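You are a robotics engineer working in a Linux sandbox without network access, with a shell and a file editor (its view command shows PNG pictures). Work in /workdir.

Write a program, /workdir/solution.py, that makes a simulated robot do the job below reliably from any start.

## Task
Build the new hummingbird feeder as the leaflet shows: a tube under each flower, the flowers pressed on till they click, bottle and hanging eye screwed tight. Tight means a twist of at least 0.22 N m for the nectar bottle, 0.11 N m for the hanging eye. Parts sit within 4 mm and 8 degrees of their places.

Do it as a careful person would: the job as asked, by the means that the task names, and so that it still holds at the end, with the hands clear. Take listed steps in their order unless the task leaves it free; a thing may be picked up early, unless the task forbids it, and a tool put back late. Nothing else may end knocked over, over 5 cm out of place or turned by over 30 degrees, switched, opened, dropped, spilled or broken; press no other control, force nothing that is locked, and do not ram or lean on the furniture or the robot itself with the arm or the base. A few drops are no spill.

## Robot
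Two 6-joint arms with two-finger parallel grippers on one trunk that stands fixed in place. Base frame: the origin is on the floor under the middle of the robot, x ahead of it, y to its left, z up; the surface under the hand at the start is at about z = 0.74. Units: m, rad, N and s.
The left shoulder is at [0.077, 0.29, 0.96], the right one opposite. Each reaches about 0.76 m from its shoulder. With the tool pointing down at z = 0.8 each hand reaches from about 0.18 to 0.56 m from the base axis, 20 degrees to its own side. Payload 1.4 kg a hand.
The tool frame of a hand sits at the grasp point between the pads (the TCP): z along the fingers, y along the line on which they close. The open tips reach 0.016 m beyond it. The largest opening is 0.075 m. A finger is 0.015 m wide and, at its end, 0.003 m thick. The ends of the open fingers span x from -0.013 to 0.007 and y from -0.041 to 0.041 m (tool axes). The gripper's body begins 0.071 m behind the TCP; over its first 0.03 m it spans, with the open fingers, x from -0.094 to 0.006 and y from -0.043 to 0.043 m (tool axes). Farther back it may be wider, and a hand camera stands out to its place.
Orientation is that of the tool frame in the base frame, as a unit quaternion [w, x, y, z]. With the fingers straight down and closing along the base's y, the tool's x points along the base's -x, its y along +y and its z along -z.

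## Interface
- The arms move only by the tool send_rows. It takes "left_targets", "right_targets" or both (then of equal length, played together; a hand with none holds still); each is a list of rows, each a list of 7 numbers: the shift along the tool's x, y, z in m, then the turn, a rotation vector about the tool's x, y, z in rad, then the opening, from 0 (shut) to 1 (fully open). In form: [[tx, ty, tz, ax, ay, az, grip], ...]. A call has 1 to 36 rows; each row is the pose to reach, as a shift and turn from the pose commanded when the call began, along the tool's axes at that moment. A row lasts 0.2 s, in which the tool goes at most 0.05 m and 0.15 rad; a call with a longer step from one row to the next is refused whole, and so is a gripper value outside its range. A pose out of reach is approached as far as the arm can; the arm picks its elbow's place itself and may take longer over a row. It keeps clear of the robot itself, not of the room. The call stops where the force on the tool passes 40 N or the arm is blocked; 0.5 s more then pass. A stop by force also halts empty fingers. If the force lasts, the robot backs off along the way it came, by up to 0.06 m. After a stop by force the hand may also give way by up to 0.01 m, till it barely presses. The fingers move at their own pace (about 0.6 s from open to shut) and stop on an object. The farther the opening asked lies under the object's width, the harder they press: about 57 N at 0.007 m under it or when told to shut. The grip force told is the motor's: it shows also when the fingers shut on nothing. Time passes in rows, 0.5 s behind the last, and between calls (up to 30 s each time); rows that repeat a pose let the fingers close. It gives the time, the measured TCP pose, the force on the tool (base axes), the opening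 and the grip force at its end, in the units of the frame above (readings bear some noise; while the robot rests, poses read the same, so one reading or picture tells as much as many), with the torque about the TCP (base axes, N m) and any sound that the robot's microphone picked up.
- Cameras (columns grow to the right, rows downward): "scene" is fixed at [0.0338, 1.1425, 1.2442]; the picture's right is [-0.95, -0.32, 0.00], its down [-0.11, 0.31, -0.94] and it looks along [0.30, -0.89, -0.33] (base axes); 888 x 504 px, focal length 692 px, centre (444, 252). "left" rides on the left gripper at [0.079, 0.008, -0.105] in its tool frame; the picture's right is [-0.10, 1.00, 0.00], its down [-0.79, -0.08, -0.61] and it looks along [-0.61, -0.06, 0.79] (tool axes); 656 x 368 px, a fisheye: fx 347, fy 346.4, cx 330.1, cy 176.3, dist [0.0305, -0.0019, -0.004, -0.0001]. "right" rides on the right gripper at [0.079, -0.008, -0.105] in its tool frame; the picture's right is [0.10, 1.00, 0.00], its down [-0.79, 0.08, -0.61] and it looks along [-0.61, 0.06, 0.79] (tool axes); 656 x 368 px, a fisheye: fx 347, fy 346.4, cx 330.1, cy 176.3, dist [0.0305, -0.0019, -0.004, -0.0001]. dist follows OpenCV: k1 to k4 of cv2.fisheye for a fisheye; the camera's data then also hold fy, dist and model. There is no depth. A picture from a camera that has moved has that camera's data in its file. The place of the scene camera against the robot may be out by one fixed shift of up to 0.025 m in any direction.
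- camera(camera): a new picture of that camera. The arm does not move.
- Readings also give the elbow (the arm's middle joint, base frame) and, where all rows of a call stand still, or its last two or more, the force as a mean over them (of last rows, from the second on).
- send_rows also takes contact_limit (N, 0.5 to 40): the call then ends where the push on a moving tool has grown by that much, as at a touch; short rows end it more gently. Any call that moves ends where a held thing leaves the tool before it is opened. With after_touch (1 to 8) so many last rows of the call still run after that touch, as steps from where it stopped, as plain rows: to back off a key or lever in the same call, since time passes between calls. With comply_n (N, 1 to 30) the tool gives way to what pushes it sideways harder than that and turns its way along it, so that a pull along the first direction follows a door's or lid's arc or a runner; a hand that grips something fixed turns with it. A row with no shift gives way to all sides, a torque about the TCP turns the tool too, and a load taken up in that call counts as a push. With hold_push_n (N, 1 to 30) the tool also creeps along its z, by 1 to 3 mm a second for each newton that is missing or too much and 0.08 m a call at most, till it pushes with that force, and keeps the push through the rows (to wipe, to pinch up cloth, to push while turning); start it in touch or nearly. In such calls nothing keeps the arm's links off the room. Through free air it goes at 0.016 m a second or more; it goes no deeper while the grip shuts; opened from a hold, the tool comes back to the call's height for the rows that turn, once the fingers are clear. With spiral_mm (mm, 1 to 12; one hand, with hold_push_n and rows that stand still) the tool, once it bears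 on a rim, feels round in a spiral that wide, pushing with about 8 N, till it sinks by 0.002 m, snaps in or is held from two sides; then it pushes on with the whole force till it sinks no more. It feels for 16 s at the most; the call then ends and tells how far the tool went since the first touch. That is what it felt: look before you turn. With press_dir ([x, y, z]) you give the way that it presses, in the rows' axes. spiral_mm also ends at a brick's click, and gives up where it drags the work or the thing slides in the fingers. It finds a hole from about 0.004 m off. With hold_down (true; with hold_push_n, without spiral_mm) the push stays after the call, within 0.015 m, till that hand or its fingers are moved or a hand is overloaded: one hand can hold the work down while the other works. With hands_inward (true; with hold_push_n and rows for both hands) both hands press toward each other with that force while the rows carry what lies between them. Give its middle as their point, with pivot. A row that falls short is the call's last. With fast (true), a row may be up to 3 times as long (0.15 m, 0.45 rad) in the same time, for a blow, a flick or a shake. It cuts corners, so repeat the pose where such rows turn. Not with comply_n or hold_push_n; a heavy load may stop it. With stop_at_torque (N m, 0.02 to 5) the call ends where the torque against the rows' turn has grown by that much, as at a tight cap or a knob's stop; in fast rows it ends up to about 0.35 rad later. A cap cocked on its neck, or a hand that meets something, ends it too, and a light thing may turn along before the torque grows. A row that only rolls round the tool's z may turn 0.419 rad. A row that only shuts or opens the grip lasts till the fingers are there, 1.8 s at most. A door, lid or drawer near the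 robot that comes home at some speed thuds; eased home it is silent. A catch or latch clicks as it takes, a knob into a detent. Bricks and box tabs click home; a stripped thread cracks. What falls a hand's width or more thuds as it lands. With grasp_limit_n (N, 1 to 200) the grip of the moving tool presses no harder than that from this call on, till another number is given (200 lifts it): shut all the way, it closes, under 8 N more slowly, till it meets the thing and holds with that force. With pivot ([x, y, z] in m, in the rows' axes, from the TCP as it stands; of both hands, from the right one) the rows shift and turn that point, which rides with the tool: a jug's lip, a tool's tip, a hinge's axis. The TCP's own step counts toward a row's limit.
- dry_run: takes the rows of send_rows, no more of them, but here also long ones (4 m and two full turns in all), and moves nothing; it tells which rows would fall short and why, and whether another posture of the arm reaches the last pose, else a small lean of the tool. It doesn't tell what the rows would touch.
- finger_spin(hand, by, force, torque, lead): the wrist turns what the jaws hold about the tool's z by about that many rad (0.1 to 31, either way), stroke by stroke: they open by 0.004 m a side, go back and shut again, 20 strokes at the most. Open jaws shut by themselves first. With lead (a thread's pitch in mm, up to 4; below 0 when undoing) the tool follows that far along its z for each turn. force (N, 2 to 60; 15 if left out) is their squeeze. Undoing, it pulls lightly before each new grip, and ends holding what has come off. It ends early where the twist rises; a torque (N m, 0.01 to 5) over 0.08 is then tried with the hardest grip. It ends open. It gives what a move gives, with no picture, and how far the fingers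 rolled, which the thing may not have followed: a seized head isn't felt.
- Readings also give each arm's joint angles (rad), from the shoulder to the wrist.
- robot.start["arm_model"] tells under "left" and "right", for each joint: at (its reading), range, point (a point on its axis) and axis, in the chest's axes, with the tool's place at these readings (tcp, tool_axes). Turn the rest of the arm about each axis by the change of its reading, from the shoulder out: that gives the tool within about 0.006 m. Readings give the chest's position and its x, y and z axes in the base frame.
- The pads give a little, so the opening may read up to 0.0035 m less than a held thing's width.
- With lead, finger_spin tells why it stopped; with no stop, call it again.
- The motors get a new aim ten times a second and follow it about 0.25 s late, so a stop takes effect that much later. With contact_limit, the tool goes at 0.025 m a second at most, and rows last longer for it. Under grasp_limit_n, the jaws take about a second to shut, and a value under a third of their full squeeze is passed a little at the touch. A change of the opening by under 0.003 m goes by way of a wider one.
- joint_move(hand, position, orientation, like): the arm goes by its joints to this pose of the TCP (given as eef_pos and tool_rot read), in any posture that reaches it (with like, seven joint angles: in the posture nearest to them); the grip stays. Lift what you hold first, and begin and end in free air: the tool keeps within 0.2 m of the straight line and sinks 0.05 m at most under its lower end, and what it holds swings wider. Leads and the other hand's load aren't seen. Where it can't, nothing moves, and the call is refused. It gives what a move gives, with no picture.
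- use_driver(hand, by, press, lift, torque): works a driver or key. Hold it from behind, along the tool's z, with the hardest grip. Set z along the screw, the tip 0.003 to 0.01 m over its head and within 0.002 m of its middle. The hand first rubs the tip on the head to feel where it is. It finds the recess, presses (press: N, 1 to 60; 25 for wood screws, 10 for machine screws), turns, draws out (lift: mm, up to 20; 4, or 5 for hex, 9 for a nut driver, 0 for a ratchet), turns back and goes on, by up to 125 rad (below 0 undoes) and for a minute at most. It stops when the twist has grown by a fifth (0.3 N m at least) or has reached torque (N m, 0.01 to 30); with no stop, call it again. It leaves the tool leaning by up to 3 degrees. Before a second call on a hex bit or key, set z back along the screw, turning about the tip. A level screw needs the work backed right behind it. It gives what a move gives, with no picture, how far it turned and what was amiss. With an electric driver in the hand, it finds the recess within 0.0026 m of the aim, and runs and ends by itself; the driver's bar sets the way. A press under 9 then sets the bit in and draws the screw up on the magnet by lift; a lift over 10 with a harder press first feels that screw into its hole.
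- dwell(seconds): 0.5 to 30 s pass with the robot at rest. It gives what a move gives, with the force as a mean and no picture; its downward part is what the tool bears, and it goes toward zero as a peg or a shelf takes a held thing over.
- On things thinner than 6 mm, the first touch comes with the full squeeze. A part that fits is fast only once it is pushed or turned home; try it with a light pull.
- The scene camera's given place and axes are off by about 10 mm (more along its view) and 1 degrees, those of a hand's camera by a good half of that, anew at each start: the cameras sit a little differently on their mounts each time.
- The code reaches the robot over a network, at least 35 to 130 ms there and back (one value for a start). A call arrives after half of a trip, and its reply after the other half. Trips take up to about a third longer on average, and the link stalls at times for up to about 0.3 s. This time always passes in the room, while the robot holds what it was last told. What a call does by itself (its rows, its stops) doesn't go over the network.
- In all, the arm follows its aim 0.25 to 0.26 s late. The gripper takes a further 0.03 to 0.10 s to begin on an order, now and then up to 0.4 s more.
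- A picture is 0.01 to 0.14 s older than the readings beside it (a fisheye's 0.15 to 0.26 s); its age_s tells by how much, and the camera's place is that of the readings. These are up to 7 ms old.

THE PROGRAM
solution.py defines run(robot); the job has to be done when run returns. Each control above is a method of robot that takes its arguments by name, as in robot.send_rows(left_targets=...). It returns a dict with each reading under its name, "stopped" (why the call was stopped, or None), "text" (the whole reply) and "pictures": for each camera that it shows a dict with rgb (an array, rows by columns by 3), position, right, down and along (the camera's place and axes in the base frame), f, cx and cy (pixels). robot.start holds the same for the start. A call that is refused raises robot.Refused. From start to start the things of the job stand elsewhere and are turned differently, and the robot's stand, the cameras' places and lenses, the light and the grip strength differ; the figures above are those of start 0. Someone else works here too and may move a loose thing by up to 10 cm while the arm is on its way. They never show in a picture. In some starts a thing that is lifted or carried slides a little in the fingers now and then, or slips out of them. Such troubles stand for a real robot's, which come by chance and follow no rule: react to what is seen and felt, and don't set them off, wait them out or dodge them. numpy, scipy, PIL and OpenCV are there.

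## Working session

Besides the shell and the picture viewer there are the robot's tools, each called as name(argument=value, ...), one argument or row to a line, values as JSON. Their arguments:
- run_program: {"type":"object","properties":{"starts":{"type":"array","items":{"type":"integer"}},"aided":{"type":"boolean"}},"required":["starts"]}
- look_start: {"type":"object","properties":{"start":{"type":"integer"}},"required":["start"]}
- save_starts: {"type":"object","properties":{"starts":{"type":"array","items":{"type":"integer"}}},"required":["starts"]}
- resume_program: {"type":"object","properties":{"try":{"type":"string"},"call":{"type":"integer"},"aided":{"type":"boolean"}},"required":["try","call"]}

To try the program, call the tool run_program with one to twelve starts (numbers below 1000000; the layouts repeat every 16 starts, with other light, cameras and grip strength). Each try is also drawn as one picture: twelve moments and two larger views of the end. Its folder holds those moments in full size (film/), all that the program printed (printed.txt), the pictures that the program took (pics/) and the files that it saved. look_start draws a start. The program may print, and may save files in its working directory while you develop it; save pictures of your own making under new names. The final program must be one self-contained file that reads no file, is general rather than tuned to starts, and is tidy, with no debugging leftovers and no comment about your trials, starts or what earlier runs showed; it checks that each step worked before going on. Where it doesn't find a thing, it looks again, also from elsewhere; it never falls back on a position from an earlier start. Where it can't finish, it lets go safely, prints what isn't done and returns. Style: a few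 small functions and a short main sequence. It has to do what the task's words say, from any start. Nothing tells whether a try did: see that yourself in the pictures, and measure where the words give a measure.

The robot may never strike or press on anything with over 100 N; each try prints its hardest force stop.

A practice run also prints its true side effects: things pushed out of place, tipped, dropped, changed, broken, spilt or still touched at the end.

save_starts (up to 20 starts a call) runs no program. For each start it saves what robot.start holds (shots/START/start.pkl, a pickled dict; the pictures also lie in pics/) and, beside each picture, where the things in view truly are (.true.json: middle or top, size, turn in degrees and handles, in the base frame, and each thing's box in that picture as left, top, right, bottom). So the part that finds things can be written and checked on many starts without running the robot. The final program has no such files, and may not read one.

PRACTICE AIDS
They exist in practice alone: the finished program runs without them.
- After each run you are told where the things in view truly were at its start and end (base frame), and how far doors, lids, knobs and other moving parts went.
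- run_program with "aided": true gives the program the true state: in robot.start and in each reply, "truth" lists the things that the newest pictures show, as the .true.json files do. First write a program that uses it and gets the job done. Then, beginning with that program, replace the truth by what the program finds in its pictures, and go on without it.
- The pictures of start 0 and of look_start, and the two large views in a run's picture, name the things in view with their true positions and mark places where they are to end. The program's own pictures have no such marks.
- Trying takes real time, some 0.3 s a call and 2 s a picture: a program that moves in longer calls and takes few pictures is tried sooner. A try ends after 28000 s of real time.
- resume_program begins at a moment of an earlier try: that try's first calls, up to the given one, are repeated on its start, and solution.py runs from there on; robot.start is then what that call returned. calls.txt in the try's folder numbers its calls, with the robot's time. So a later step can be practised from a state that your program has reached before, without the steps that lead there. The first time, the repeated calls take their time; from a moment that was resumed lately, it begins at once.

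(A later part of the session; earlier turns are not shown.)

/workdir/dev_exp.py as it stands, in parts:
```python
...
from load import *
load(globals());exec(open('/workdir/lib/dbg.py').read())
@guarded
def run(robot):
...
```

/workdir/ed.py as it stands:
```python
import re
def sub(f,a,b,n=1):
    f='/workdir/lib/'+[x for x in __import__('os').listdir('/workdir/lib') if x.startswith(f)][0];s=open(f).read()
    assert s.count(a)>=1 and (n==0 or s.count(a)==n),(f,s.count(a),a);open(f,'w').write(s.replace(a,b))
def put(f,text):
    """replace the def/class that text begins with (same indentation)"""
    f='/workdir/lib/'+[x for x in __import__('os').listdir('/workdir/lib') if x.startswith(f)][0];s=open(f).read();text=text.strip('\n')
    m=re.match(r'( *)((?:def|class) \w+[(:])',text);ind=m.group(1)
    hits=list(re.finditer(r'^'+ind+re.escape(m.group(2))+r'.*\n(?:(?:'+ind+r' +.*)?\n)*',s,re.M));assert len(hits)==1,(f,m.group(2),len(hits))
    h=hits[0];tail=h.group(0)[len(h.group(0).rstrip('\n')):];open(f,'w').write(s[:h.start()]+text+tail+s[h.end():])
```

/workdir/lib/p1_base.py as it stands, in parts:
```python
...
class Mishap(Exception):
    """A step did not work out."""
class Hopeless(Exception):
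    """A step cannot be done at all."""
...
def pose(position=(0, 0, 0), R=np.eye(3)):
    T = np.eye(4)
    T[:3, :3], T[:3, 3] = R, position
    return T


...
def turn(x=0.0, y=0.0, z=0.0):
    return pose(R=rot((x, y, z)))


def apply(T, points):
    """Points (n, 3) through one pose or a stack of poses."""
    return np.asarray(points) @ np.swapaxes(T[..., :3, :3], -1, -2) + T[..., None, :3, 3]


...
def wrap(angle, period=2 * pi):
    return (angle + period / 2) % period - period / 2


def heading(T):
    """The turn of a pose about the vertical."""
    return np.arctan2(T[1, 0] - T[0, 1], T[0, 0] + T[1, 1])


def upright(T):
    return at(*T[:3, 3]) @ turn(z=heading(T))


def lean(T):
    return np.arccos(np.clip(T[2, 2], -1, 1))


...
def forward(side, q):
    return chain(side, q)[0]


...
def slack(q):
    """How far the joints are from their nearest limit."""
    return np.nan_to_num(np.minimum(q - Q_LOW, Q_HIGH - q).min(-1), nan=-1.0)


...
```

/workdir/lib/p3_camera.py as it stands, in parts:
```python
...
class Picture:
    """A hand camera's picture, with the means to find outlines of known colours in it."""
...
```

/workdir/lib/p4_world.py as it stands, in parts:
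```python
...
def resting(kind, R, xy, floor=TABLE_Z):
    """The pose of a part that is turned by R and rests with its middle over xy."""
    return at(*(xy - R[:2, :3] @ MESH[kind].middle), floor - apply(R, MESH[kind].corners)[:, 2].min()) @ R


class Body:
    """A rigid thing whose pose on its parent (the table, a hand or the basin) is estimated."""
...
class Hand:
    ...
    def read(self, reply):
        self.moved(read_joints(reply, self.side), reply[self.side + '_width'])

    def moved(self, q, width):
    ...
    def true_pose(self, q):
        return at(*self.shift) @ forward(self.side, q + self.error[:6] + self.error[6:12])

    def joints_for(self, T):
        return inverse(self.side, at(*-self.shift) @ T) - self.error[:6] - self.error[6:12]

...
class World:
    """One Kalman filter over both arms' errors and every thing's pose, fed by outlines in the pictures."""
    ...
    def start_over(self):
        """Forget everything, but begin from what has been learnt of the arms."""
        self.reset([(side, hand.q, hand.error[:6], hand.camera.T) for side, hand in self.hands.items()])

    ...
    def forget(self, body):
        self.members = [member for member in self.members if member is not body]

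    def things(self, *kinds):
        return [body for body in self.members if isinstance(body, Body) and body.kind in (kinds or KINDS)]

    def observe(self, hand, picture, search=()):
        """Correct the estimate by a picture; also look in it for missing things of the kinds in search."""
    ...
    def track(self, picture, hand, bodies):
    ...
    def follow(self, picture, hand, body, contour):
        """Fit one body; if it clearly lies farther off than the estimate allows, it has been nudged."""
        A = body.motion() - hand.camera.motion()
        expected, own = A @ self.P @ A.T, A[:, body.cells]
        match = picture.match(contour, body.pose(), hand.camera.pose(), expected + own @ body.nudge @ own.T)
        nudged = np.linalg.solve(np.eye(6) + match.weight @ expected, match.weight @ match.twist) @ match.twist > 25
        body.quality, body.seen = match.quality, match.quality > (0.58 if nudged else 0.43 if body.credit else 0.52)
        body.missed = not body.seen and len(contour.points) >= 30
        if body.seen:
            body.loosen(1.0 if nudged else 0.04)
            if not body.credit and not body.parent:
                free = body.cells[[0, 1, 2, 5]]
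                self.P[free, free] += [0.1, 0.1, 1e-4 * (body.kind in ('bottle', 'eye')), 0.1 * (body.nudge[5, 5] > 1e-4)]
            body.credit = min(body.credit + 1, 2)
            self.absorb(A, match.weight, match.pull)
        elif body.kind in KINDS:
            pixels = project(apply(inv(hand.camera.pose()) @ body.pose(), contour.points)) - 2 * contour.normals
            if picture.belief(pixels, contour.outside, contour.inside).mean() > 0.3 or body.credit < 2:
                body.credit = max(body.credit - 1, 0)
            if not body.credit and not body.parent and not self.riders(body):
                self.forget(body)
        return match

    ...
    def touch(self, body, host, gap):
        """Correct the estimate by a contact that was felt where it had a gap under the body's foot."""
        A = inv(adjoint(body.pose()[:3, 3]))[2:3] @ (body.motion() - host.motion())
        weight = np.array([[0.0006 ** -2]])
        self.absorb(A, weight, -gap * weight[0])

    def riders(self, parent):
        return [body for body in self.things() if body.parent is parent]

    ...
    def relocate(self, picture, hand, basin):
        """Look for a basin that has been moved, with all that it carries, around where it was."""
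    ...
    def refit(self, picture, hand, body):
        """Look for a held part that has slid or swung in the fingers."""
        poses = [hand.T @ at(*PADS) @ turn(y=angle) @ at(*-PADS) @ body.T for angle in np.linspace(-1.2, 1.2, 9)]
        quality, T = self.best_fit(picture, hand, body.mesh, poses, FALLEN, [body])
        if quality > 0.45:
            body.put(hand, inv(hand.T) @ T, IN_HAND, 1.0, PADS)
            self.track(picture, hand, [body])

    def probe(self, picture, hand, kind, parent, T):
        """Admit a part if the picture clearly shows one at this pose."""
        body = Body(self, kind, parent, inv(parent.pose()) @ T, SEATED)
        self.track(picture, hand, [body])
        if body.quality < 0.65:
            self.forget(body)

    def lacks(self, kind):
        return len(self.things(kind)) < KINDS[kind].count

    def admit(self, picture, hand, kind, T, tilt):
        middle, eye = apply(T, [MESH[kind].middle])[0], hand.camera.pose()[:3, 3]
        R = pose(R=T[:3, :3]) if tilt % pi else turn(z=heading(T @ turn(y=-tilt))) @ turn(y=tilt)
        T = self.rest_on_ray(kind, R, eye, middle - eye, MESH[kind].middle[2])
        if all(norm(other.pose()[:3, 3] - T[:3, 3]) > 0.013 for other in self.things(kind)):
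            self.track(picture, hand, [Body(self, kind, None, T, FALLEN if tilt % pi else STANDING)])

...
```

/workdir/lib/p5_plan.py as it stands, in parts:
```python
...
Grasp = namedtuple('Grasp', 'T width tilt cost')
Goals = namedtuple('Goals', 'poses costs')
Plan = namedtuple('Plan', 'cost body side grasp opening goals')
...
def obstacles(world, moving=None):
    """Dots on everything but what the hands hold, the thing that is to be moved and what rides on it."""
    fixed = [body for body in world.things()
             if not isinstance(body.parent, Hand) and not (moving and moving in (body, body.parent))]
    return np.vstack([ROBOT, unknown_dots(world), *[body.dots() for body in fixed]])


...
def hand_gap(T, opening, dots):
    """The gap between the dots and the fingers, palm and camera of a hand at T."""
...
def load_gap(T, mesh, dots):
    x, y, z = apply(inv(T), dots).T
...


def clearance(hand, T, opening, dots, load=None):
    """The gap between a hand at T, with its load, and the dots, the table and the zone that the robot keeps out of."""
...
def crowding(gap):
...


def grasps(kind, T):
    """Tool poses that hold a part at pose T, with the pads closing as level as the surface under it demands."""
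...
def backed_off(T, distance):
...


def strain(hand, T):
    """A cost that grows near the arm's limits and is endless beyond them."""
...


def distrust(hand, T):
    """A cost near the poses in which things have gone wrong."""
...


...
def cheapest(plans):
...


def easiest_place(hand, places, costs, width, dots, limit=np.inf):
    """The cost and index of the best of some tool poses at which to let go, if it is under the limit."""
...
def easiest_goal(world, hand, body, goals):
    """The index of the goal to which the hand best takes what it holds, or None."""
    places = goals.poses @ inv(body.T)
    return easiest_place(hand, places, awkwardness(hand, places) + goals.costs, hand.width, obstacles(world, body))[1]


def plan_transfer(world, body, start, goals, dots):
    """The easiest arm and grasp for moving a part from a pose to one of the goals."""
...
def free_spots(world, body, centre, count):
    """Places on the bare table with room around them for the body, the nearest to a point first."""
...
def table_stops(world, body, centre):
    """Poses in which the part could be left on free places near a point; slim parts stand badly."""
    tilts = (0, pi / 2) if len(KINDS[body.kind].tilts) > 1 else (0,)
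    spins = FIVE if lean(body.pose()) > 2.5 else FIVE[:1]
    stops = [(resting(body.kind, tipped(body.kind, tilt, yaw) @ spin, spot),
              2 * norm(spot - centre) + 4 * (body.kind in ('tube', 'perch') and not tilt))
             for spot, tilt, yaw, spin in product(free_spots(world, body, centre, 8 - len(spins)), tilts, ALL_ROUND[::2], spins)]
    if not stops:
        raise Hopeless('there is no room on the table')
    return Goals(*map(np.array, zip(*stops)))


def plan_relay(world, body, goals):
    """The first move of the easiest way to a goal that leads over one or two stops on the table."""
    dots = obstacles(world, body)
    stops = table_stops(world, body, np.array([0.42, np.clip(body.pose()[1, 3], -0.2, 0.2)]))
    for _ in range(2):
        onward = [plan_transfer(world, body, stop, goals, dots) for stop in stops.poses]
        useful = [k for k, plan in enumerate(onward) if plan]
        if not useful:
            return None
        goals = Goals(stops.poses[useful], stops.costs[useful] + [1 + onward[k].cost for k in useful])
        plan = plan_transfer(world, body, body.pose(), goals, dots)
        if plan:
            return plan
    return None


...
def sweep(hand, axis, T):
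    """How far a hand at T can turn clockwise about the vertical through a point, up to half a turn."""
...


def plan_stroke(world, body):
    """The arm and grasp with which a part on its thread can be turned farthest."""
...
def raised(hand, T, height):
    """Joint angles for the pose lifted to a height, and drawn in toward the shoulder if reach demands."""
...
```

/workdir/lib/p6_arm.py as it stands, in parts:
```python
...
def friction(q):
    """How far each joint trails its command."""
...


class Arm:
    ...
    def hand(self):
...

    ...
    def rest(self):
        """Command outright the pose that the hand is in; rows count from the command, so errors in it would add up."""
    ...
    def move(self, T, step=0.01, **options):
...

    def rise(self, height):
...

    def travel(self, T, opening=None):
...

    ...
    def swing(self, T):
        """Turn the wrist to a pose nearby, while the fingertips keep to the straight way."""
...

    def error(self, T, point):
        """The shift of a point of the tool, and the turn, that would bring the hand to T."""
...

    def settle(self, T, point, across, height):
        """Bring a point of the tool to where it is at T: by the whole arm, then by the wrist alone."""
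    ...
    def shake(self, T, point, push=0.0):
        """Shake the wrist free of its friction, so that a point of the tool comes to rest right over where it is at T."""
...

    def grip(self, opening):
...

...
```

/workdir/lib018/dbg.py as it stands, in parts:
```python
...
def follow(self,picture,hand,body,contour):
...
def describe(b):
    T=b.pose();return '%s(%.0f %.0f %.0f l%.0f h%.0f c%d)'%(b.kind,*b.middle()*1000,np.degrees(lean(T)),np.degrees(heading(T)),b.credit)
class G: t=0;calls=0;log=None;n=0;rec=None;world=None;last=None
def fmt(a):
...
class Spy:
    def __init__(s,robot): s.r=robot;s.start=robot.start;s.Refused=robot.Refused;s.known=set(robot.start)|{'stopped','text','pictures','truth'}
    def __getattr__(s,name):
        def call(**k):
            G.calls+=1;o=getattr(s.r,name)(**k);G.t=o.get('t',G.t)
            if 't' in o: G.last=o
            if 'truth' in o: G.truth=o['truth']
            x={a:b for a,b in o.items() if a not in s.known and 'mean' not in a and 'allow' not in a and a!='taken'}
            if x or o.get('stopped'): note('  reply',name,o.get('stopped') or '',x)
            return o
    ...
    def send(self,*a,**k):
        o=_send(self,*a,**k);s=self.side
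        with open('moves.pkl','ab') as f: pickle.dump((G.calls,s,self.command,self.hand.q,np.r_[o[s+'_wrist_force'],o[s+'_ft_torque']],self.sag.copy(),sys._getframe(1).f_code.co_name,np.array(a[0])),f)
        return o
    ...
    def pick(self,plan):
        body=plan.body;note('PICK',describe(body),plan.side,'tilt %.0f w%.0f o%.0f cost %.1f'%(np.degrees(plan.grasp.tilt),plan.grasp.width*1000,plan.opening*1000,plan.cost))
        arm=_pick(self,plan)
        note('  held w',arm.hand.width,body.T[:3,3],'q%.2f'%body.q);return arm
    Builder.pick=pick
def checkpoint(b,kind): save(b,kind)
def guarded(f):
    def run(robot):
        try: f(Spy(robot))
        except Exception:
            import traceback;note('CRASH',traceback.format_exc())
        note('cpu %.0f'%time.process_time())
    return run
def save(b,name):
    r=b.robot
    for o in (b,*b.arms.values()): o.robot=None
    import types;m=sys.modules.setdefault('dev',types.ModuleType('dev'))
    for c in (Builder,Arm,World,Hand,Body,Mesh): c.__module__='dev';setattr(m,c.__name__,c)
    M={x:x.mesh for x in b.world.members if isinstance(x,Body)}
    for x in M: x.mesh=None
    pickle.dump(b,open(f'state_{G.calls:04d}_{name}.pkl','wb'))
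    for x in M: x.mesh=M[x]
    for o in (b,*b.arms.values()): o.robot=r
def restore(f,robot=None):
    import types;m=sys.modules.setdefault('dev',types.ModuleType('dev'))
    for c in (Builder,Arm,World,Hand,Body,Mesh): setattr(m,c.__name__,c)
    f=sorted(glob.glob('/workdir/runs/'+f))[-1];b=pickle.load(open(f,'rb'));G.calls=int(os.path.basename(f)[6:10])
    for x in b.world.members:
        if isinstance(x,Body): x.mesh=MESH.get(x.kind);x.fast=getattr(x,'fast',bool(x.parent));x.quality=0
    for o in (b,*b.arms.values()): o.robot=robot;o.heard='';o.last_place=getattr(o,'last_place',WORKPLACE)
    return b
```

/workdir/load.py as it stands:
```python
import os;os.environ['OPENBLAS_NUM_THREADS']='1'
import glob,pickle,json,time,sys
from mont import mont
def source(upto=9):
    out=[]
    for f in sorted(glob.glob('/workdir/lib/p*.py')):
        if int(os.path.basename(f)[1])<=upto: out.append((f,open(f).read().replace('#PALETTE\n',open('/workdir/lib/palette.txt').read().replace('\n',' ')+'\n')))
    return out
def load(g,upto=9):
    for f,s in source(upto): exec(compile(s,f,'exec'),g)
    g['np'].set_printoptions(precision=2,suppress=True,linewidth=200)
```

```bash
cd /workdir; cat > lib/p7_job.py <<'E'
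# ---------------------------------------------------------------- building

# In the leaflet's order: on what each part sits and where, how deep it goes in,
# how far short of that it may stop in the fingers, and the push (N) that sets it home.
Place = namedtuple('Place', 'host seats depth short push')
PLACES = {
    'cover': Place('basin', [at(z=0.028)], 0.037, 0.003, 3),
    'tube': Place('cover', [T @ at(0.05, 0, -0.017) for T in FIVE], 0.02, 0.012, 1.5),
    'flower': Place('tube', [at(z=0.0235)], 0.0085, 0.003, 8),
    'perch': Place('basin', [T @ at(0.1039, 0, 0.006) for T in FIVE], 0.0145, 0.004, 3),
    'ring': Place('basin', [at(z=0.05)], 0.015, 0.008, 1.5),
    'bottle': Place('basin', [at(z=0.0605)], 0.0045, 0.0022, 3),
    'moat': Place('bottle', [at(z=0.1)], 0.0345, 0.012, 1.5),
    'eye': Place('bottle', [at(z=0.131)], 0.0035, 0.0018, 2),
}
# The twist (N m) to be read at the wrist, with a margin for the joints' friction.
TWISTS = {'bottle': 0.5, 'eye': 0.32}
# Where a seat is tried, one after the other, about the place where it shows: along the tool's x and y.
TRIES = np.array([(0, 0), (0, 0), (1.3, 0), (-1.3, 0), (0, 0.9), (0, -0.9), (2.6, 0), (-2.6, 0)]) * MM
Seat = namedtuple('Seat', 'host T')

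# Poses of the right hand from which the table is looked over: x, y, z, turn and tilt.
PARK = (0.27, -0.48, 0.97, 0.9, 0)
VIEWS = [(0.30, -0.18, 0.96, 1.4, 0), (0.42, -0.14, 0.97, 0.3, 0.2), (0.36, -0.24, 0.96, -1.2, 0), (0.43, -0.36, 0.97, 0, 0.2)]
NARROW = 0.008
WORKPLACE = np.array([0.35, 0.0])


def view_pose(side, x, y, z, yaw, tilt):
    sign = 1 if side == 'right' else -1
    return at(x, y * sign, z) @ turn(z=yaw * sign) @ turn(y=-tilt) @ DOWN


def seat_pose(seat, height=0.0):
    return upright(seat.host.pose() @ seat.T @ at(z=height))


def seat_goals(seats):
    return Goals(np.array([seat_pose(seat) for seat in seats]), 0, True)


def offset(body, seat):
    return (body.pose() - seat_pose(seat))[:3, 3]


def sits(body, seat, above=0.0035):
    x, y, z = offset(body, seat)
    return np.hypot(x, y) < 0.004 and -0.01 < z < above and lean(body.pose()) < 0.13


def shoulder_distance(xy):
    return min(norm(xy - shoulder[:2]) for shoulder in SHOULDER.values())


class Builder:
    def __init__(self, robot):
        self.robot, self.world = robot, World(robot.start)
        self.arms = {side: Arm(robot, self.world, side) for side in SHOULDER}
        self.busy, self.last_place = self.arms['right'], WORKPLACE
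        self.plan, self.deliveries = None, 0

    @property
    def basin(self):
        return self.world.things('basin')[0]

    @property
    def holder(self):
        return next((arm for arm in self.arms.values() if arm.load), None)

    def loose(self, *kinds):
        return [body for body in self.world.things(*kinds) if not body.parent]

    def fitted(self, *kinds):
        return [body for body in self.world.things(*kinds) if isinstance(body.parent, Body)]

    def missing(self, kind):
        return KINDS[kind].count - sum(body.fast for body in self.fitted(kind))

    def open_seats(self, kind, yaws=(0,)):
        """The seats in which no part of the kind is fast yet, each turned by the yaws."""
        host, done = PLACES[kind].host, [body for body in self.fitted(kind) if body.fast]
        seats = [Seat(body, T @ turn(z=yaw)) for body in ([self.basin] if host == 'basin' else self.fitted(host))
                 for T in PLACES[kind].seats for yaw in yaws]
        return [seat for seat in seats if all(norm(offset(body, seat)[:2]) > 0.02 for body in done)]

    def choices(self, kind):
        """The open seats in every turn that the part may have there."""
        seats = self.open_seats(kind, np.arange(0, 6.28, KINDS[kind].period if kind in ('cover', 'perch') else pi / 12))
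        if not seats:
            raise Hopeless(f'there is no seat for a {kind}')
        return seats

    # ------------------------------------------------------------ looking

    def park(self, arm):
        T = view_pose(arm.side, *PARK)
        if norm((arm.hand.T - T)[:3, 3]) > 0.04:
            arm.travel(T)

    def use(self, side):
        """The arm of that side, with the other one out of its way."""
        for arm in self.arms.values():
            if arm.side != side:
                self.park(arm)
        if self.busy.side != side:
            self.busy = self.arms[side]
            self.busy.rest()
        return self.busy

    def survey(self):
        """Look over the table; the arms' offsets are found from its large things first, then everything is."""
        large = ('basin', 'cover', 'ring')
        shots = [(side, arm.hand.q, arm.hand.width, Picture(self.robot.start['pictures'][side]['rgb']))
                 for side, arm in self.arms.items()]
        for side, _, _, picture in shots * 2:
            self.world.observe(self.world.hands[side], picture, large)
        for side, view in [('right', PARK), *product(['left'], VIEWS + [PARK]), *product(['right'], VIEWS[::-1])]:
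            arm = self.arms[side]
            with suppress(Mishap):
                arm.travel(view_pose(side, *view), NARROW)
            shots.append((side, arm.hand.q, arm.hand.width, arm.look(large)))
        self.world.start_over()
        for side, q, width, picture in shots:
            self.world.hands[side].moved(q, width)
            self.world.observe(self.world.hands[side], picture, KINDS)

    def views_of(self, xy):
        """Bring the nearer hand, or else the free one, to one view of a place after another."""
        side, other = ('left', 'right') if xy[1] > 0 else ('right', 'left')
        if self.arms[side].load:
            side, xy = other, np.clip(xy, [0, -0.18], [1, 0.18])
        arm, bearing = self.use(side), np.arctan2(*(xy - SHOULDER[side][:2])[::-1])
        for yaw in (0, 1.1, -1.1):
            q = raised(arm.hand, at(*xy, 0.85) @ turn(z=bearing + yaw) @ at(x=-0.07) @ DOWN, 0.94)
            if slack(q) > 0.03 and clearance(arm.hand, arm.hand.true_pose(q), NARROW, obstacles(self.world)) > 0.012:
                with suppress(Mishap):
                    arm.travel(arm.hand.true_pose(q), NARROW)
                yield arm

    def find(self, kind):
        """Make sure that a loose thing of the kind is known: look near the last place of work, then all over."""
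        places = np.array([self.last_place, *product((0.27, 0.45, 0.62), (-0.48, -0.16, 0.16, 0.48))])
        views = (arm for xy in sorted(places, key=lambda xy: norm(xy - self.last_place)) for arm in self.views_of(xy))
        while not self.loose(kind):
            arm = next(views, None)
            if not arm:
                raise Hopeless(f'no {kind} is to be seen')
            arm.look(KINDS)

    def inspect(self, kind):
        """Look where something went wrong, until the basin and all parts of the kind have shown again."""
        for arm in self.views_of(self.last_place):
            picture = arm.look()
            if self.basin_missed():
                self.world.relocate(picture, arm.hand, self.basin)
            for seat in self.open_seats(kind):
                self.world.probe(picture, arm.hand, kind, self.basin, seat_pose(seat))
            self.world.observe(arm.hand, picture, KINDS)
            if not self.in_doubt(kind):
                return
        for body in self.fitted(kind):
            if not body.credit:
                self.world.forget(body)

    def in_doubt(self, kind):
        return self.world.lacks(kind) or not all(body.credit for body in [self.basin, *self.fitted(kind)])

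    def basin_missed(self):
        bodies = [self.basin, *self.fitted('cover', 'bottle')]
        return any(body.missed for body in bodies) and not any(body.seen for body in bodies)

    def confirm(self, arm, body):
        """Look, and insist that the picture does not tell against the thing being where it is thought to be."""
        picture = arm.look()
        if arm.load and arm.load.missed:
            self.world.refit(picture, arm.hand, arm.load)
        if body.kind == 'basin' and not body.parent and self.basin_missed():
            self.world.relocate(picture, arm.hand, body)
        if body is not arm.load and (self.basin_missed() if body.kind == 'basin' else body.missed or not body.credit):
            body.credit = 0
            if not body.parent and not body.fast:
                self.world.forget(body)
                self.world.observe(arm.hand, picture, KINDS)
            raise Mishap(f'the {body.kind} does not show where it was')

    # ------------------------------------------------------------ taking and leaving

    def grasp(self, arm, plan, distances):
        """From nearby, steer the open fingers round the part by sight and shut them on it."""
        body, hold = plan.body, inv(plan.body.pose()) @ plan.grasp.T
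        for distance in distances:
            self.confirm(arm, body)
            tolerance = 0.004 if distance else 0.0016
            arm.settle(backed_off(body.pose() @ hold, distance), PADS, tolerance, tolerance)
        if norm(arm.error(body.pose() @ hold, PADS)[0]) > 0.005:
            raise Mishap(f'the fingers did not get round the {body.kind}')
        arm.grip(plan.grasp.width + 0.005)
        arm.grip(0)
        if not -0.0045 < arm.hand.width - plan.grasp.width < 0.003:
            raise Mishap(f'the fingers missed the {body.kind}')
        body.put(arm.hand, inv(arm.hand.T) @ body.pose(), IN_HAND, 0.4, PADS)
        self.plan, self.deliveries, arm.heard = plan, 0, ''

    def reach(self, plan):
        arm, self.last_place = self.use(plan.side), plan.grasp.T[:2, 3]
        arm.travel(backed_off(plan.grasp.T, 0.045), plan.opening)
        self.grasp(arm, plan, (0.02, 0.001, 0))
        return arm

    def pick(self, plan):
        arm = self.reach(plan)
        arm.rise({'basin': 0.01, 'perch': 0.025}.get(plan.body.kind, 0.02))
        self.confirm(arm, plan.body)

    def release(self, arm, seat=None):
        """Stop pushing, open the fingers and draw them back."""
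        body = arm.load
        arm.follow([arm.hand.q], hold=0)
        T = body.pose()
        if seat:
            T = at(*seat_pose(seat, offset(body, seat)[2] * (body.kind in TWISTS))[:3, 3]) @ turn(z=heading(T))
            body.put(self.basin, inv(self.basin.pose()) @ T, SEATED, 0.3)
        elif lean(T) < 0.3:
            body.put(None, resting(body.kind, turn(z=heading(T)), T[:2, 3]), STANDING)
        else:
            body.put(None, T, FALLEN)
        arm.grip(max(arm.hand.width, 0.028) + 0.019 if body.kind in TWISTS else arm.hand.width + 0.011)
        arm.move(backed_off(arm.hand.T, 0.025), 0.006)

    def set_down(self, arm, T):
        body, self.last_place = arm.load, T[:2, 3]
        arm.travel(at(z=0.012) @ T @ inv(body.T))
        self.confirm(arm, body)
        arm.settle(at(z=0.004) @ T @ inv(body.T), PADS, 0.004, 0.003)
        arm.move(at(z=(T - body.pose())[2, 3] - 0.001) @ arm.hand.T, 0.002, push=0.7)
        self.release(arm)
        self.confirm(arm, body)

    def put_away(self, arm):
        """Leave the load on the table: where it was meant to go, or else anywhere near."""
        stops = table_stops(self.world, arm.load, (arm.hand.T[:2, 3] + MIDDLE[arm.side][:2]) / 2)
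        for goals in [self.plan.goals, stops] if self.plan.goals and not self.plan.goals.exact else [stops]:
            goal = easiest_goal(self.world, arm.hand, arm.load, goals)
            if goal is not None:
                return self.set_down(arm, goals.poses[goal])
        T = resting(arm.load.kind, pose(R=arm.load.pose()[:3, :3]), stops.poses[0, :2, 3])
        return self.set_down(arm, T)

    def withdraw(self):
        """After a mishap: remember the pose, feel whether the load is still held, and draw the hand back."""
        arm, body = self.busy, self.busy.load
        arm.hand.setbacks.append(arm.hand.T)
        if body:
            arm.grip(0)
            if arm.hand.width < 0.6 * self.plan.grasp.width:
                self.last_place = arm.hand.T[:2, 3]
                self.lose(body)
            elif body.fast and body.kind != 'basin':
                self.release(arm, Seat(self.basin, inv(self.basin.pose()) @ body.pose()))
        if not arm.load and not arm.opening:
            arm.grip(arm.hand.width + 0.012)
        if arm.hand.T[2, 3] < 0.93 or arm.load:
            arm.rise(0.04)

    def lose(self, body):
        if body.kind == 'basin':
            body.put(None, resting('basin', turn(z=heading(body.pose())), body.pose()[:2, 3]), STANDING)
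            body.credit = 0
        else:
            self.world.forget(body)

    # ------------------------------------------------------------ fitting

    def peek(self, arm, T):
        """Check on the basin from one side of a pose in which the load will hide it."""
        dots = obstacles(self.world)
        poses = [at(z=height) @ T @ at(y=y) for height, y in product((0.01, 0.04, 0.07), (-0.1, 0.1))]
        costs = [strain(arm.hand, T) + crowding(clearance(arm.hand, T, arm.hand.width, dots, arm.load) - 0.01)
                 + norm((T - arm.hand.T)[:3, 3]) for T in poses]
        if min(costs) < np.inf:
            arm.travel(poses[np.argmin(costs)])
            self.confirm(arm, self.basin)

    def aim(self, arm, seat, height, tolerance):
        """Hold the load's lower end at a height over its seat, going by what the camera shows of both."""
        body = arm.load
        for _ in range(3):
            self.confirm(arm, self.basin)
            target = seat_pose(seat, height) @ inv(body.T)
            shift, spin = arm.error(target, body.T[:3, 3])
            if norm(shift[:2]) < 1.3 * tolerance and abs(shift[2]) < 0.0015 + tolerance and norm(spin) < 0.05:
                break
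            if norm(shift[:2]) > 0.012:
                arm.travel(at(z=0.008) @ target)
            else:
                arm.settle(target, body.T[:3, 3], tolerance, 0.001 + tolerance)

    def lower(self, arm, seat):
        """Lower the load, shaking it where it catches, and tell whether it went into the seat."""
        body, place = arm.load, PLACES[arm.load.kind]
        entry = min(max(place.depth - 0.006, 0), offset(body, seat)[2])
        for height, short, push, step in ((entry, min(place.short, 0.003), 1.5, 0.002), (0, place.short, place.push, 0.004)):
            arm.move(seat_pose(seat, min(height, offset(body, seat)[2] - 0.001)) @ inv(body.T), step, push=push)
            note('  down', height, offset(body, seat))
            if offset(body, seat)[2] > height + short and not self.clicked(arm):
                arm.shake(seat_pose(seat, offset(body, seat)[2]) @ inv(body.T), body.T[:3, 3], push)
                note('  stirred', offset(body, seat))
            if offset(body, seat)[2] > height + short or self.clicked(arm):
                return self.clicked(arm)
        for push in (12, 18, 25) if body.kind == 'flower' else ():
            if not self.clicked(arm):
                arm.move(at(z=-0.002) @ arm.hand.T, push=push)
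        return body.kind != 'flower' or self.clicked(arm)

    @staticmethod
    def clicked(arm):
        return arm.load.kind == 'flower' and 'snap' in arm.heard.split('pop')[-1]

    def insert(self, arm, seat):
        """Set the load into its seat; where it stays on the rim, learn from that, lift it and try a little to one side."""
        body, depth = arm.load, PLACES[arm.load.kind].depth
        if sits(body, seat, depth) and self.lower(arm, seat):
            return
        if body.kind == 'cover':
            self.peek(arm, seat_pose(seat, depth + 0.016) @ inv(body.T))
        arm.travel(seat_pose(seat, depth + 0.016) @ inv(body.T))
        self.aim(arm, seat, depth + 0.007, 0.004)
        for shift in TRIES:
            aside = Seat(seat.host, at(*(arm.hand.T[:2, :2] @ shift) @ seat.host.pose()[:2, :2]) @ seat.T)
            self.aim(arm, aside, depth + 0.003, 0.0007)
            note('  aimed', offset(body, aside), wrap(heading(body.pose()) - heading(seat_pose(seat))), lean(body.pose()), 'q%.2f' % body.quality)
            if self.lower(arm, aside):
                return
            self.confirm(arm, self.basin)
            if abs(offset(body, seat)[2] - depth) < 0.004:
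                self.world.touch(body, seat.host, offset(body, seat)[2] - depth)
            note('  touched', offset(body, seat), (offset(body, seat) * [1, 1, 0]) @ arm.hand.T[:3, :2])
            arm.move(at(z=depth + 0.004 - offset(body, seat)[2]) @ arm.hand.T, 0.004)
        raise Mishap(f'the {body.kind} did not go in')

    def fit(self, arm, seat):
        body, self.last_place = arm.load, self.basin.T[:2, 3]
        self.insert(arm, seat)
        body.fast = body.kind not in TWISTS or self.screw(arm)
        self.leave(arm, seat)

    def leave(self, arm, seat):
        """Let go of a part on its seat, and see that it stays there."""
        body = arm.load
        self.release(arm, seat)
        self.confirm(arm, body)
        note('  after', offset(body, seat), lean(body.pose()), 'q%.2f' % body.quality, body.seen)
        body.fast &= sits(body, seat) or body.kind == 'flower'

    def screw(self, arm):
        """Turn the held part by one stroke; once it resists, go on in small steps. Tells whether it is tight."""
        axis, twist = arm.load.pose()[:3, 3], TWISTS[arm.load.kind]
        reply = arm.turn(axis, sweep(arm.hand, axis, arm.hand.T), push=4, stop_at_torque=0.4 * twist)
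        note('  stroke', reply[arm.side + '_ft_torque'][2], arm.load.pose()[:3, 3])
        for _ in range(12 if reply['stopped'] else 0):
            reply = arm.turn(axis, 0.02, push=10, twist=twist)
            note('  tighten', reply[arm.side + '_ft_torque'][2], heading(arm.hand.T @ DOWN), arm.load.pose()[:3, 3])
            if reply[arm.side + '_ft_torque'][2] >= twist:
                return True
        return False

    # ------------------------------------------------------------ choosing the next step

    def plan_basin(self, points, limit):
        """A move of the basin that brings some of its points within easy reach, if they are not and there is room."""
        def distance(T):
            return max(shoulder_distance(point[:2]) for point in apply(T @ inv(self.basin.T), points))

        if distance(self.basin.T) < limit:
            return None
        stops = [resting('basin', turn(z=heading(self.basin.T) + yaw), xy)
                 for xy in free_spots(self.world, self.basin, WORKPLACE, 2) for yaw in ALL_ROUND[::2] if abs(xy[1]) < 0.17]
        stops = np.array([T for T in stops if distance(T) < distance(self.basin.T) - 0.035])
        goals = Goals(stops, np.array([15 * distance(T) for T in stops]), False)
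        return plan_transfer(self.world, self.basin, self.basin.T, goals, obstacles(self.world, self.basin)) if len(stops) else None

    def plan_clearing(self, kind):
        """A move of a bottle that leans on parts of the kind."""
        for bottle in self.loose('bottle'):
            if kind != 'bottle' and any(load_gap(bottle.pose(), bottle.mesh, body.dots()) < 0.003 for body in self.loose(kind)):
                return plan_relay(self.world, bottle, seat_goals(self.choices('bottle')))
        return None

    def plan_fetch(self, bodies, goals):
        """The easiest move that brings one of the loose parts to a seat, or to a stop on its way there."""
        plan = cheapest(plan_transfer(self.world, body, body.pose(), goals, obstacles(self.world, body)) for body in bodies)
        if not plan or plan.cost > 3.5:
            plan = cheapest([plan, *[plan_relay(self.world, body, goals) for body in ([plan.body] if plan else bodies)]])
        return plan

    def fetch(self, kind):
        """Pick up what has to be moved next; fallen parts go first, while there is a choice of seats."""
        self.find(kind)
        goals, fallen = seat_goals(self.choices(kind)), [body for body in self.loose(kind) if lean(body.pose()) > 0.5]
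        plan = self.plan_clearing(kind)
        if not plan and not self.fitted(kind, 'ring'):
            plan = self.plan_basin([self.basin.T[:3, 3]], 0.44)
        if not plan and fallen and len(self.open_seats(kind)) == 1:
            plan = self.plan_basin(goals.poses[:1, :3, 3], 0.44)
        plan = plan or self.plan_fetch(fallen, goals) or self.plan_fetch([body for body in self.loose(kind) if body not in fallen], goals)
        if not plan:
            raise Hopeless(f'no hand can get at the {kind}')
        self.pick(plan)

    def deliver(self, arm):
        """Take the load to the easiest seat, unless it is bound for the table or has not gone in with this hold."""
        self.deliveries += 1
        if arm.load.kind in PLACES and self.deliveries <= 3 and (not self.plan.goals or self.plan.goals.exact):
            seats = self.choices(arm.load.kind)
            goal = easiest_goal(self.world, arm.hand, arm.load, seat_goals(seats))
            if goal is not None:
                return self.fit(arm, seats[goal])
        return self.put_away(arm)

    def go_on(self, body):
        """Take hold of a part that is on its seat but not yet home, and screw or press it on."""
        seat = min(self.choices(body.kind), key=lambda seat: norm((seat_pose(seat) - body.pose()) * [1, 1, 1, 100]))
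        if body.kind in TWISTS:
            plan = plan_stroke(self.world, body)
        else:
            plan = plan_transfer(self.world, body, body.pose(), seat_goals([seat]), obstacles(self.world, body) - [0, 0, 0.004])
        if not plan:
            raise Hopeless(f'no hand can get at the {body.kind}')
        if body.kind not in TWISTS:
            return self.fit(self.reach(plan), seat)
        arm, start = self.use(plan.side), backed_off(plan.grasp.T, 0.02)
        if norm((arm.hand.T - start)[:3, 3]) < 0.025 and arm.opening > plan.opening - 0.004:
            arm.swing(start)
        else:
            arm.travel(backed_off(start, 0.025), plan.opening)
        self.grasp(arm, plan, (0.001, 0))
        body.fast = self.screw(arm)
        return self.leave(arm, seat)

    def advance(self, kind):
        begun = [body for body in self.fitted(kind) if not body.fast]
        if self.holder:
            self.deliver(self.use(self.holder.side))
        elif begun:
            self.go_on(begun[0])
        else:
            self.fetch(kind)

    def complete(self, kind):
        """Fit all parts of one kind, recovering from mishaps."""
        troubled = False
        for _ in range(2 * KINDS[kind].count + 24 + 16 * (kind in TWISTS)):
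            try:
                if troubled:
                    self.withdraw()
                    if self.in_doubt(kind):
                        self.inspect(kind)
                    troubled = False
                if not self.missing(kind):
                    return
                checkpoint(self, kind)
                self.advance(kind)
            except (Mishap, self.robot.Refused) as mishap:
                note('MISHAP', mishap)
                troubled = True
        raise Hopeless(f'the {kind} failed too often')

    def stand_clear(self):
        """Put down what is still held, and take both hands away."""
        for arm in [self.busy, *self.arms.values()] * 2:
            with suppress(Mishap, Hopeless, self.robot.Refused):
                if arm.load:
                    self.put_away(arm)
                self.park(arm)


def build(builder, kinds):
    try:
        builder.find('basin')
        builder.basin.fast = True
        for kind in kinds:
            builder.complete(kind)
    except Hopeless as reason:
        note('HOPELESS', kind, reason)
    builder.stand_clear()
    note('END missing', {kind: builder.missing(kind) for kind in PLACES if builder.missing(kind)})
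E
python - <<'E'
import sys;sys.path.insert(0,'/workdir')
from ed import *
sub('p5',"Goals = namedtuple('Goals', 'poses costs')","Goals = namedtuple('Goals', 'poses costs exact')")
put('p5','''
def awkwardness(hand, T, exact=False):
    """The cost of working at a pose; it grows with the tool's tilt, most where exact work needs a good view."""
    tilt = np.arctan2(-T[..., 2, 0], -T[..., 2, 2])
    view = (tilt - 0.15) ** 2 + 6 * exact * np.maximum(abs(tilt) - 0.65, 0)
    return strain(hand, T) + np.minimum(0.2 * strain(hand, at(z=0.02) @ T), 2) + view + distrust(hand, T)
''')
sub('p5',"""    return easiest_place(hand, places, awkwardness(hand, places) + goals.costs, hand.width, obstacles(world, body))[1]""","""    costs = awkwardness(hand, places, goals.exact) + goals.costs
    return easiest_place(hand, places, costs, hand.width, obstacles(world, body))[1]""")
sub('p5',"awkwardness(hand, places) + goals.costs","awkwardness(hand, places, goals.exact) + goals.costs")
sub('p5',"return Goals(*map(np.array, zip(*stops)))","return Goals(*map(np.array, zip(*stops)), False)")
sub('p5',"for k in useful])\n","for k in useful], False)\n")
sub('p4',"if not body.credit and not body.parent and not self.riders(body):","if not body.credit and not body.parent and not body.fast:")
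put('p4','''
    def probe(self, picture, hand, kind, parent, T):
        """Admit a missing part if the picture clearly shows one at this pose."""
        if self.lacks(kind) and self.vacant(kind, T):
            body = Body(self, kind, parent, inv(parent.pose()) @ T, SEATED)
            self.track(picture, hand, [body])
            if body.quality < 0.7:
                self.forget(body)

    def vacant(self, kind, T):
        return all(norm((other.pose() - T)[:3, 3]) > 0.013 for other in self.things(kind))
''')
sub('p4',"if all(norm(other.pose()[:3, 3] - T[:3, 3]) > 0.013 for other in self.things(kind)):","if self.vacant(kind, T):")
s=open('lib/dbg.py').read()
s=s.replace("""        arm=_pick(self,plan)
        note('  held w',arm.hand.width,body.T[:3,3],'q%.2f'%body.q);return arm""","""        _pick(self,plan);arm=self.busy
        note('  held w',arm.hand.width,body.T[:3,3],'q%.2f'%body.quality)""").replace("plan.opening*1000,plan.cost))","plan.opening*1000,plan.cost),'' if plan.goals.exact else 'TO TABLE')")
s=s.replace("    Builder.pick=pick\n","""    Builder.pick=pick
    def posture(h,T):
        q=h.joints_for(T);return '%s tilt %.0f r%.0f q3 %.2f q5 %.1f q6 %.1f'%(h.side,np.degrees(np.arctan2(-T[2,0],-T[2,2])),1000*norm((T[:3,3]-SHOULDER[h.side])[:2]),q[2],q[4],q[5])
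    _fit=Builder.fit
    def fit(self,arm,seat): note('FIT',seat_pose(seat)[:2,3],posture(arm.hand,seat_pose(seat)@inv(arm.load.T)));_fit(self,arm,seat)
    Builder.fit=fit
    _sd=Builder.set_down
    def set_down(self,arm,T): b=arm.load;note('SET',T[:2,3],'lean %.0f'%np.degrees(lean(T)),posture(arm.hand,T@inv(b.T)));_sd(self,arm,T);note('  lies',describe(b))
    Builder.set_down=set_down
""")
s=s.replace("and a!='taken'}","and a not in ('taken','stops so far') and 'stopped' not in a}").replace("o.get('stopped') or '',x)","(o.get('stopped') or '')[:90],str(x)[:200])")
s=s.replace("x.fast=getattr(x,'fast',bool(x.parent));x.quality=0","x.missed=False\n        else: x.setbacks=getattr(x,'setbacks',[])\n    if not hasattr(b,'busy'):\n        b.busy,b.plan,b.deliveries=b.arms['right'],None,0\n        for a in b.arms.values(): a.sag=SAG.copy()")
s=s.replace("for c in (Builder,Arm,World,Hand,Body,Mesh)","for c in (Builder,Arm,World,Hand,Body,Mesh,Plan,Grasp,Goals)")
s=s.replace("""            G.calls+=1;o=""","""            if G.calls>G.cap: raise RuntimeError('call cap')
            G.calls+=1;o=""").replace("class G: t=0;","class G: cap=2000;t=0;")
open('lib/dbg.py','w').write(s)
E
cat > fake.py <<'E'
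# offline logic test: ideal robot, everything seen where it is thought to be.  fake.py STATE kinds...
from load import *
load(globals());exec(open('lib/dbg.py').read())
os.makedirs('/tmp/fk',exist_ok=True);os.chdir('/tmp/fk');G.log=sys.stdout
def checkpoint(*a): pass
_note=note
def note(*a):
    if not a[0].startswith('  ') or os.environ.get('V'): _note(*a)
def send(self,C,opening=None,**o):
    G.calls+=1;G.t=time.process_time();assert np.isfinite(C).all()
    if opening is not None: self.opening=opening
    n=sys._getframe(1);name=n.f_code.co_name;h=self.hand;q=h.q;w=self.opening;r={'stopped':None,self.side+'_ft_torque':[0,0,0]}
    if name=='follow':
        P=n.f_locals['path'];q=P[-1]
        if slack(P).min()<0: _note('limit',sys._getframe(2).f_code.co_name,sys._getframe(3).f_code.co_name)
        g=min(hand_gap(forward(h.side,p),h.width,ROBOT) for p in P)
        if g<0.012: _note('SELF',g,sys._getframe(2).f_code.co_name,sys._getframe(3).f_code.co_name)
        if n.f_locals['twist']: r[self.side+'_ft_torque'][2]=1
        if n.f_locals['push']>5: self.heard+='snap'
        if o:
            b=self.load;b.turned=getattr(b,'turned',0)+abs(P[-1,5]-P[0,5]);r['stopped']=b.turned>19 and 'torque'
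    if name=='shake': q=q+np.r_[0,0,0,n.f_locals['change']]
    if w==0: w=G.w
    self.command=q+self.sag;h.moved(q,w);return r
def look(self,search=()):
    for b in self.world.things(): b.seen=True;b.q=b.quality=1;b.credit=2
_g=Builder.grasp
def grasp(self,arm,plan,d): G.w=plan.grasp.width;_g(self,arm,plan,d)
Arm.send,Arm.look,Builder.grasp=send,look,grasp
Arm.rest=World.observe=World.probe=World.discover=lambda *a:None
class Rb:
    class Refused(Exception): pass
if __name__=='__main__':
    b=restore(sys.argv[1],Rb);build(b,sys.argv[2:] or PLACES)
E
python fake.py '018_start43/state*survey*' | cut -c1-130
```

```text
20 t0 PICK cover(414 122 751 l0 h11 c2) left tilt 21 w38 o57 cost 0.2 
27 t1 FIT [422.4 -114.7] left tilt 21 r547 q3 0.98 q5 0.0 q6 0.1
36 t1 PICK tube(225 -293 756 l0 h-1 c2) right tilt -7 w14 o33 cost 0.2 
43 t28 FIT [428.0 -164.4] right tilt -7 r392 q3 1.26 q5 -0.0 q6 -0.0
51 t29 PICK tube(224 131 756 l0 h0 c2) right tilt -7 w14 o33 cost 0.3 
57 t56 FIT [388.8 -77.8] right tilt -7 r397 q3 1.23 q5 -0.1 q6 0.1
65 t56 PICK tube(230 -121 756 l0 h1 c2) right tilt 7 w14 o33 cost 0.4 
71 t81 FIT [447.2 -71.3] right tilt 7 r448 q3 1.27 q5 -0.0 q6 0.0
79 t81 PICK tube(191 -79 756 l0 h-0 c2) right tilt -7 w14 o33 cost 1.1 
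85 t103 FIT [471.4 -124.8] right tilt -7 r447 q3 0.95 q5 -0.1 q6 0.8
93 t103 HOPELESS tube no hand can get at the tube
94 t122 END missing {'tube': np.int64(1), 'flower': 5, 'perch': 5, 'ring': 1, 'bottle': 1, 'moat': 1, 'eye': 1}
```

```bash
cd /workdir; cat > d1.py <<'E'
from fake import *
b=restore('018_start43/state*survey*',Rb);b.complete('cover');w=b.world
body=[x for x in b.loose('tube') if lean(x.pose())>.5][0];goals=seat_goals(b.choices('tube'));dots=obstacles(w,body)
print(len(dots),[describe(x) for x in w.things() if x.kind not in('perch',)])
stops=table_stops(w,body,np.array([.42,-.06]));print(np.unique((stops.poses[:,:2,3]).round(1),axis=0).T)
for T in stops.poses[12:24]:
    t=time.time();p=plan_transfer(w,body,T,goals,dots);print(T[:3,3],T[:3,2],p and (p.cost,p.side,np.degrees(p.grasp.tilt)),time.time()-t)
T=stops.poses[18]
for g in grasps('tube',T):
  for h in w.hands.values():
    pl=goals.poses@inv(T)@g.T;c=awkwardness(h,pl,True);o=np.argsort(c)[:10]
    if c.min()<99 and awkwardness(h,g.T)<99: print(h.side,np.degrees(g.tilt),awkwardness(h,g.T).round(2),clearance(h,g.T,.03,dots).round(3),c[o[:4]],np.array([clearance(h,at(z=.007)@pl[k],.024,dots)*1e3 for k in o]))
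import cProfile;cProfile.run('plan_relay(w,body,goals)','/tmp/p');import pstats;pstats.Stats('/tmp/p').sort_stats('cumtime').print_stats(8)
E
python d1.py | cut -c1-900
```

```text
20 t0 PICK cover(414 122 751 l0 h11 c2) left tilt 21 w38 o57 cost 0.2 
27 t1 FIT [422.4 -114.7] left tilt 21 r547 q3 0.98 q5 0.0 q6 0.1
15650 ['basin(422 -115 773 l0 h60 c2)', 'cover(422 -115 779 l0 h-12 c2)', 'bottle(347 -216 766 l89 h-177 c2)', 'moat(567 344 753 l0 h-2 c2)', 'ring(372 327 743 l0 h2 c2)', 'rack(271 146 749 l0 h-0 c2)', 'board(466 -362 745 l0 h-4 c2)', 'flower(253 -62 749 l0 h74 c2)', 'flower(292 -275 749 l0 h-12 c2)', 'flower(386 -417 749 l0 h17 c2)', 'flower(532 -516 749 l0 h34 c2)', 'tube(230 -121 756 l0 h1 c2)', 'tube(280 -58 746 l82 h-99 c2)', 'tube(225 -293 756 l0 h-1 c2)', 'flower(567 -340 749 l0 h17 c2)', 'rack(301 -448 749 l0 h-178 c2)', 'tube(191 -79 756 l0 h-0 c2)', 'tube(224 131 756 l0 h0 c2)', 'eye(210 -578 762 l0 h61 c2)']
[[ 0.2  0.3  0.4  0.5  0.5  0.5  0.5  0.5  0.6  0.6  0.6]
 [-0.2 -0.2 -0.3 -0.2 -0.1 -0.   0.1  0.2 -0.1  0.1  0.2]]
[ 0.52 -0.06  0.75] [1. 0. 0.] None 0.003328084945678711
[ 0.52 -0.06  0.75] [0.87 0.5  0.  ] None 0.002663135528564453
[ 0.53 -0.07  0.75] [0.5  0.87 0.  ] None 0.002208709716796875
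[ 0.54 -0.07  0.75] [0. 1. 0.] (np.float64(2.3738713555794195), 'left', np.float64(52.0)) 0.018957853317260742
[ 0.54 -0.07  0.75] [-0.5   0.87  0.  ] (np.float64(2.298609517113972), 'left', np.float64(52.0)) 0.01745128631591797
[ 0.55 -0.06  0.75] [-0.87  0.5   0.  ] (np.float64(4.527685622846503), 'right', np.float64(49.0)) 0.09798049926757812
[ 0.55 -0.06  0.75] [-1.  0.  0.] None 0.0885932445526123
[ 0.55 -0.05  0.75] [-0.87 -0.5   0.  ] None 0.05762481689453125
[ 0.54 -0.04  0.75] [-0.5  -0.87  0.  ] None 0.06377792358398438
[ 0.54 -0.04  0.75] [-0. -1.  0.] (np.float64(3.639677126770554), 'right', np.float64(52.0)) 0.031768083572387695
[ 0.53 -0.04  0.75] [ 0.5  -0.87  0.  ] None 0.0023713111877441406
[ 0.52 -0.05  0.75] [ 0.87 -0.5   0.  ] None 0.0032753944396972656
right 14.0 0.13 0.014 [6.34 6.34 6.38 6.42] [-27.24 -45.88 -27.24 -37.65 -28.43 -32.04 -42.55 -32.25 -50.07 -45.31]
right 21.0 0.07 0.012 [5.25 5.26 5.28 5.29] [-18.43 -23.12 -25.82 -22.92 -36.47 -28.21 -15.16 -27.3  -48.58 -15.16]
left 28.0 0.37 0.011 [4.34 4.37 4.42 4.48] [-17.2  -12.71 -30.16 -36.7  -25.88 -30.46 -29.95 -22.08  -4.3   -4.02]
right 28.0 0.14 0.011 [4.19 4.22 4.23 4.23] [-14.67 -33.24  -9.17 -16.46 -14.84 -21.17 -16.89 -28.97 -22.57 -11.14]
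left 35.0 0.27 0.007 [3.29 3.37 3.41 3.45] [-13.48  -7.61 -19.85 -31.5  -23.2  -20.68  -1.82 -13.79 -24.67 -23.23]
right 35.0 0.24 0.007 [3.17 3.2  3.2  3.23] [ -8.57 -14.23 -22.9  -22.73  -2.24  -9.18  -5.83  -7.35 -14.36  -5.11]
left 42.0 0.39 -0.002 [2.32 2.4  2.43 2.46] [ -1.08  -1.28 -13.15  -9.07  -1.89 -12.97   0.58  -6.38 -19.07 -17.01]
right 42.0 0.36 -0.002 [2.2  2.22 2.23 2.23] [ -1.42   0.49 -13.56 -13.39 -14.37  -0.52   0.46  -1.03   0.34  -8.64]
left 49.0 0.55 -0.017 [1.38 1.45 1.48 1.51] [  2.87   2.8  -12.1    2.8    3.11 -12.11   2.73  -5.47  -8.89   3.07]
right 49.0 0.52 -0.017 [1.23 1.25 1.26 1.26] [  0.25   3.52 -10.73   3.06   3.18   3.4   -7.42 -13.35   2.84   4.55]
left 52.0 0.62 -0.025 [0.99 1.06 1.09 1.1 ] [  3.78   3.7  -11.75 -11.75   3.55   4.2    3.55  -5.04   3.87  -4.95]
right 52.0 0.59 -0.025 [0.82 0.84 0.86 0.86] [  4.35   4.01  -9.56  -9.19   4.15   4.26   4.28  -5.64 -13.35   3.77]
left 54.5 0.68 -0.026 [0.84 0.91 0.94 0.94] [  4.33   4.44 -11.42 -11.42   4.18   4.23   4.52   4.44  -4.66   4.47]
right 54.5 0.66 -0.026 [0.68 0.7  0.7  0.72] [ 4.36  4.43 -8.79 -8.07  4.42  4.44  4.58  4.43  4.54 -3.51]
left 56.5 0.74 -0.027 [0.79 0.86 0.89 0.89] [  4.3    4.45 -11.13 -11.13   4.53   4.32   4.48   4.38  -4.34   4.43]
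right 56.5 0.72 -0.027 [0.63 0.65 0.65 0.65] [ 4.29 -7.62  4.37  4.55 -7.03  4.28  4.35  4.4   4.49  4.39]
Tue Dec 22 21:19:06 2026    /tmp/p

         6188153 function calls (6151655 primitive calls) in 26.351 seconds

   Ordered by: cumulative time
   List reduced from 160 to 8 due to restriction <8>

   ncalls  tottime  percall  cumtime  percall filename:lineno(function)
        1    0.000    0.000   26.352   26.352 {built-in method builtins.exec}
        1    0.000    0.000   26.352   26.352 <string>:1(<module>)
        1    0.030    0.030   26.352   26.352 /workdir/lib/p5_plan.py:196(plan_relay)
      338    0.236    0.001   26.304    0.078 /workdir/lib/p5_plan.py:150(plan_transfer)
    36501    0.145    0.000   19.280    0.001 /workdir/lib/p5_plan.py:77(clearance)
    42642    4.928    0.000   16.990    0.000 /workdir/lib/p5_plan.py:61(hand_gap)
98240/68483    0.043    0.000    7.509    0.000 {built-in method builtins.min}
    17404    0.020    0.000    7.472    0.000 /workdir/lib/p5_plan.py:163(<genexpr>)
```

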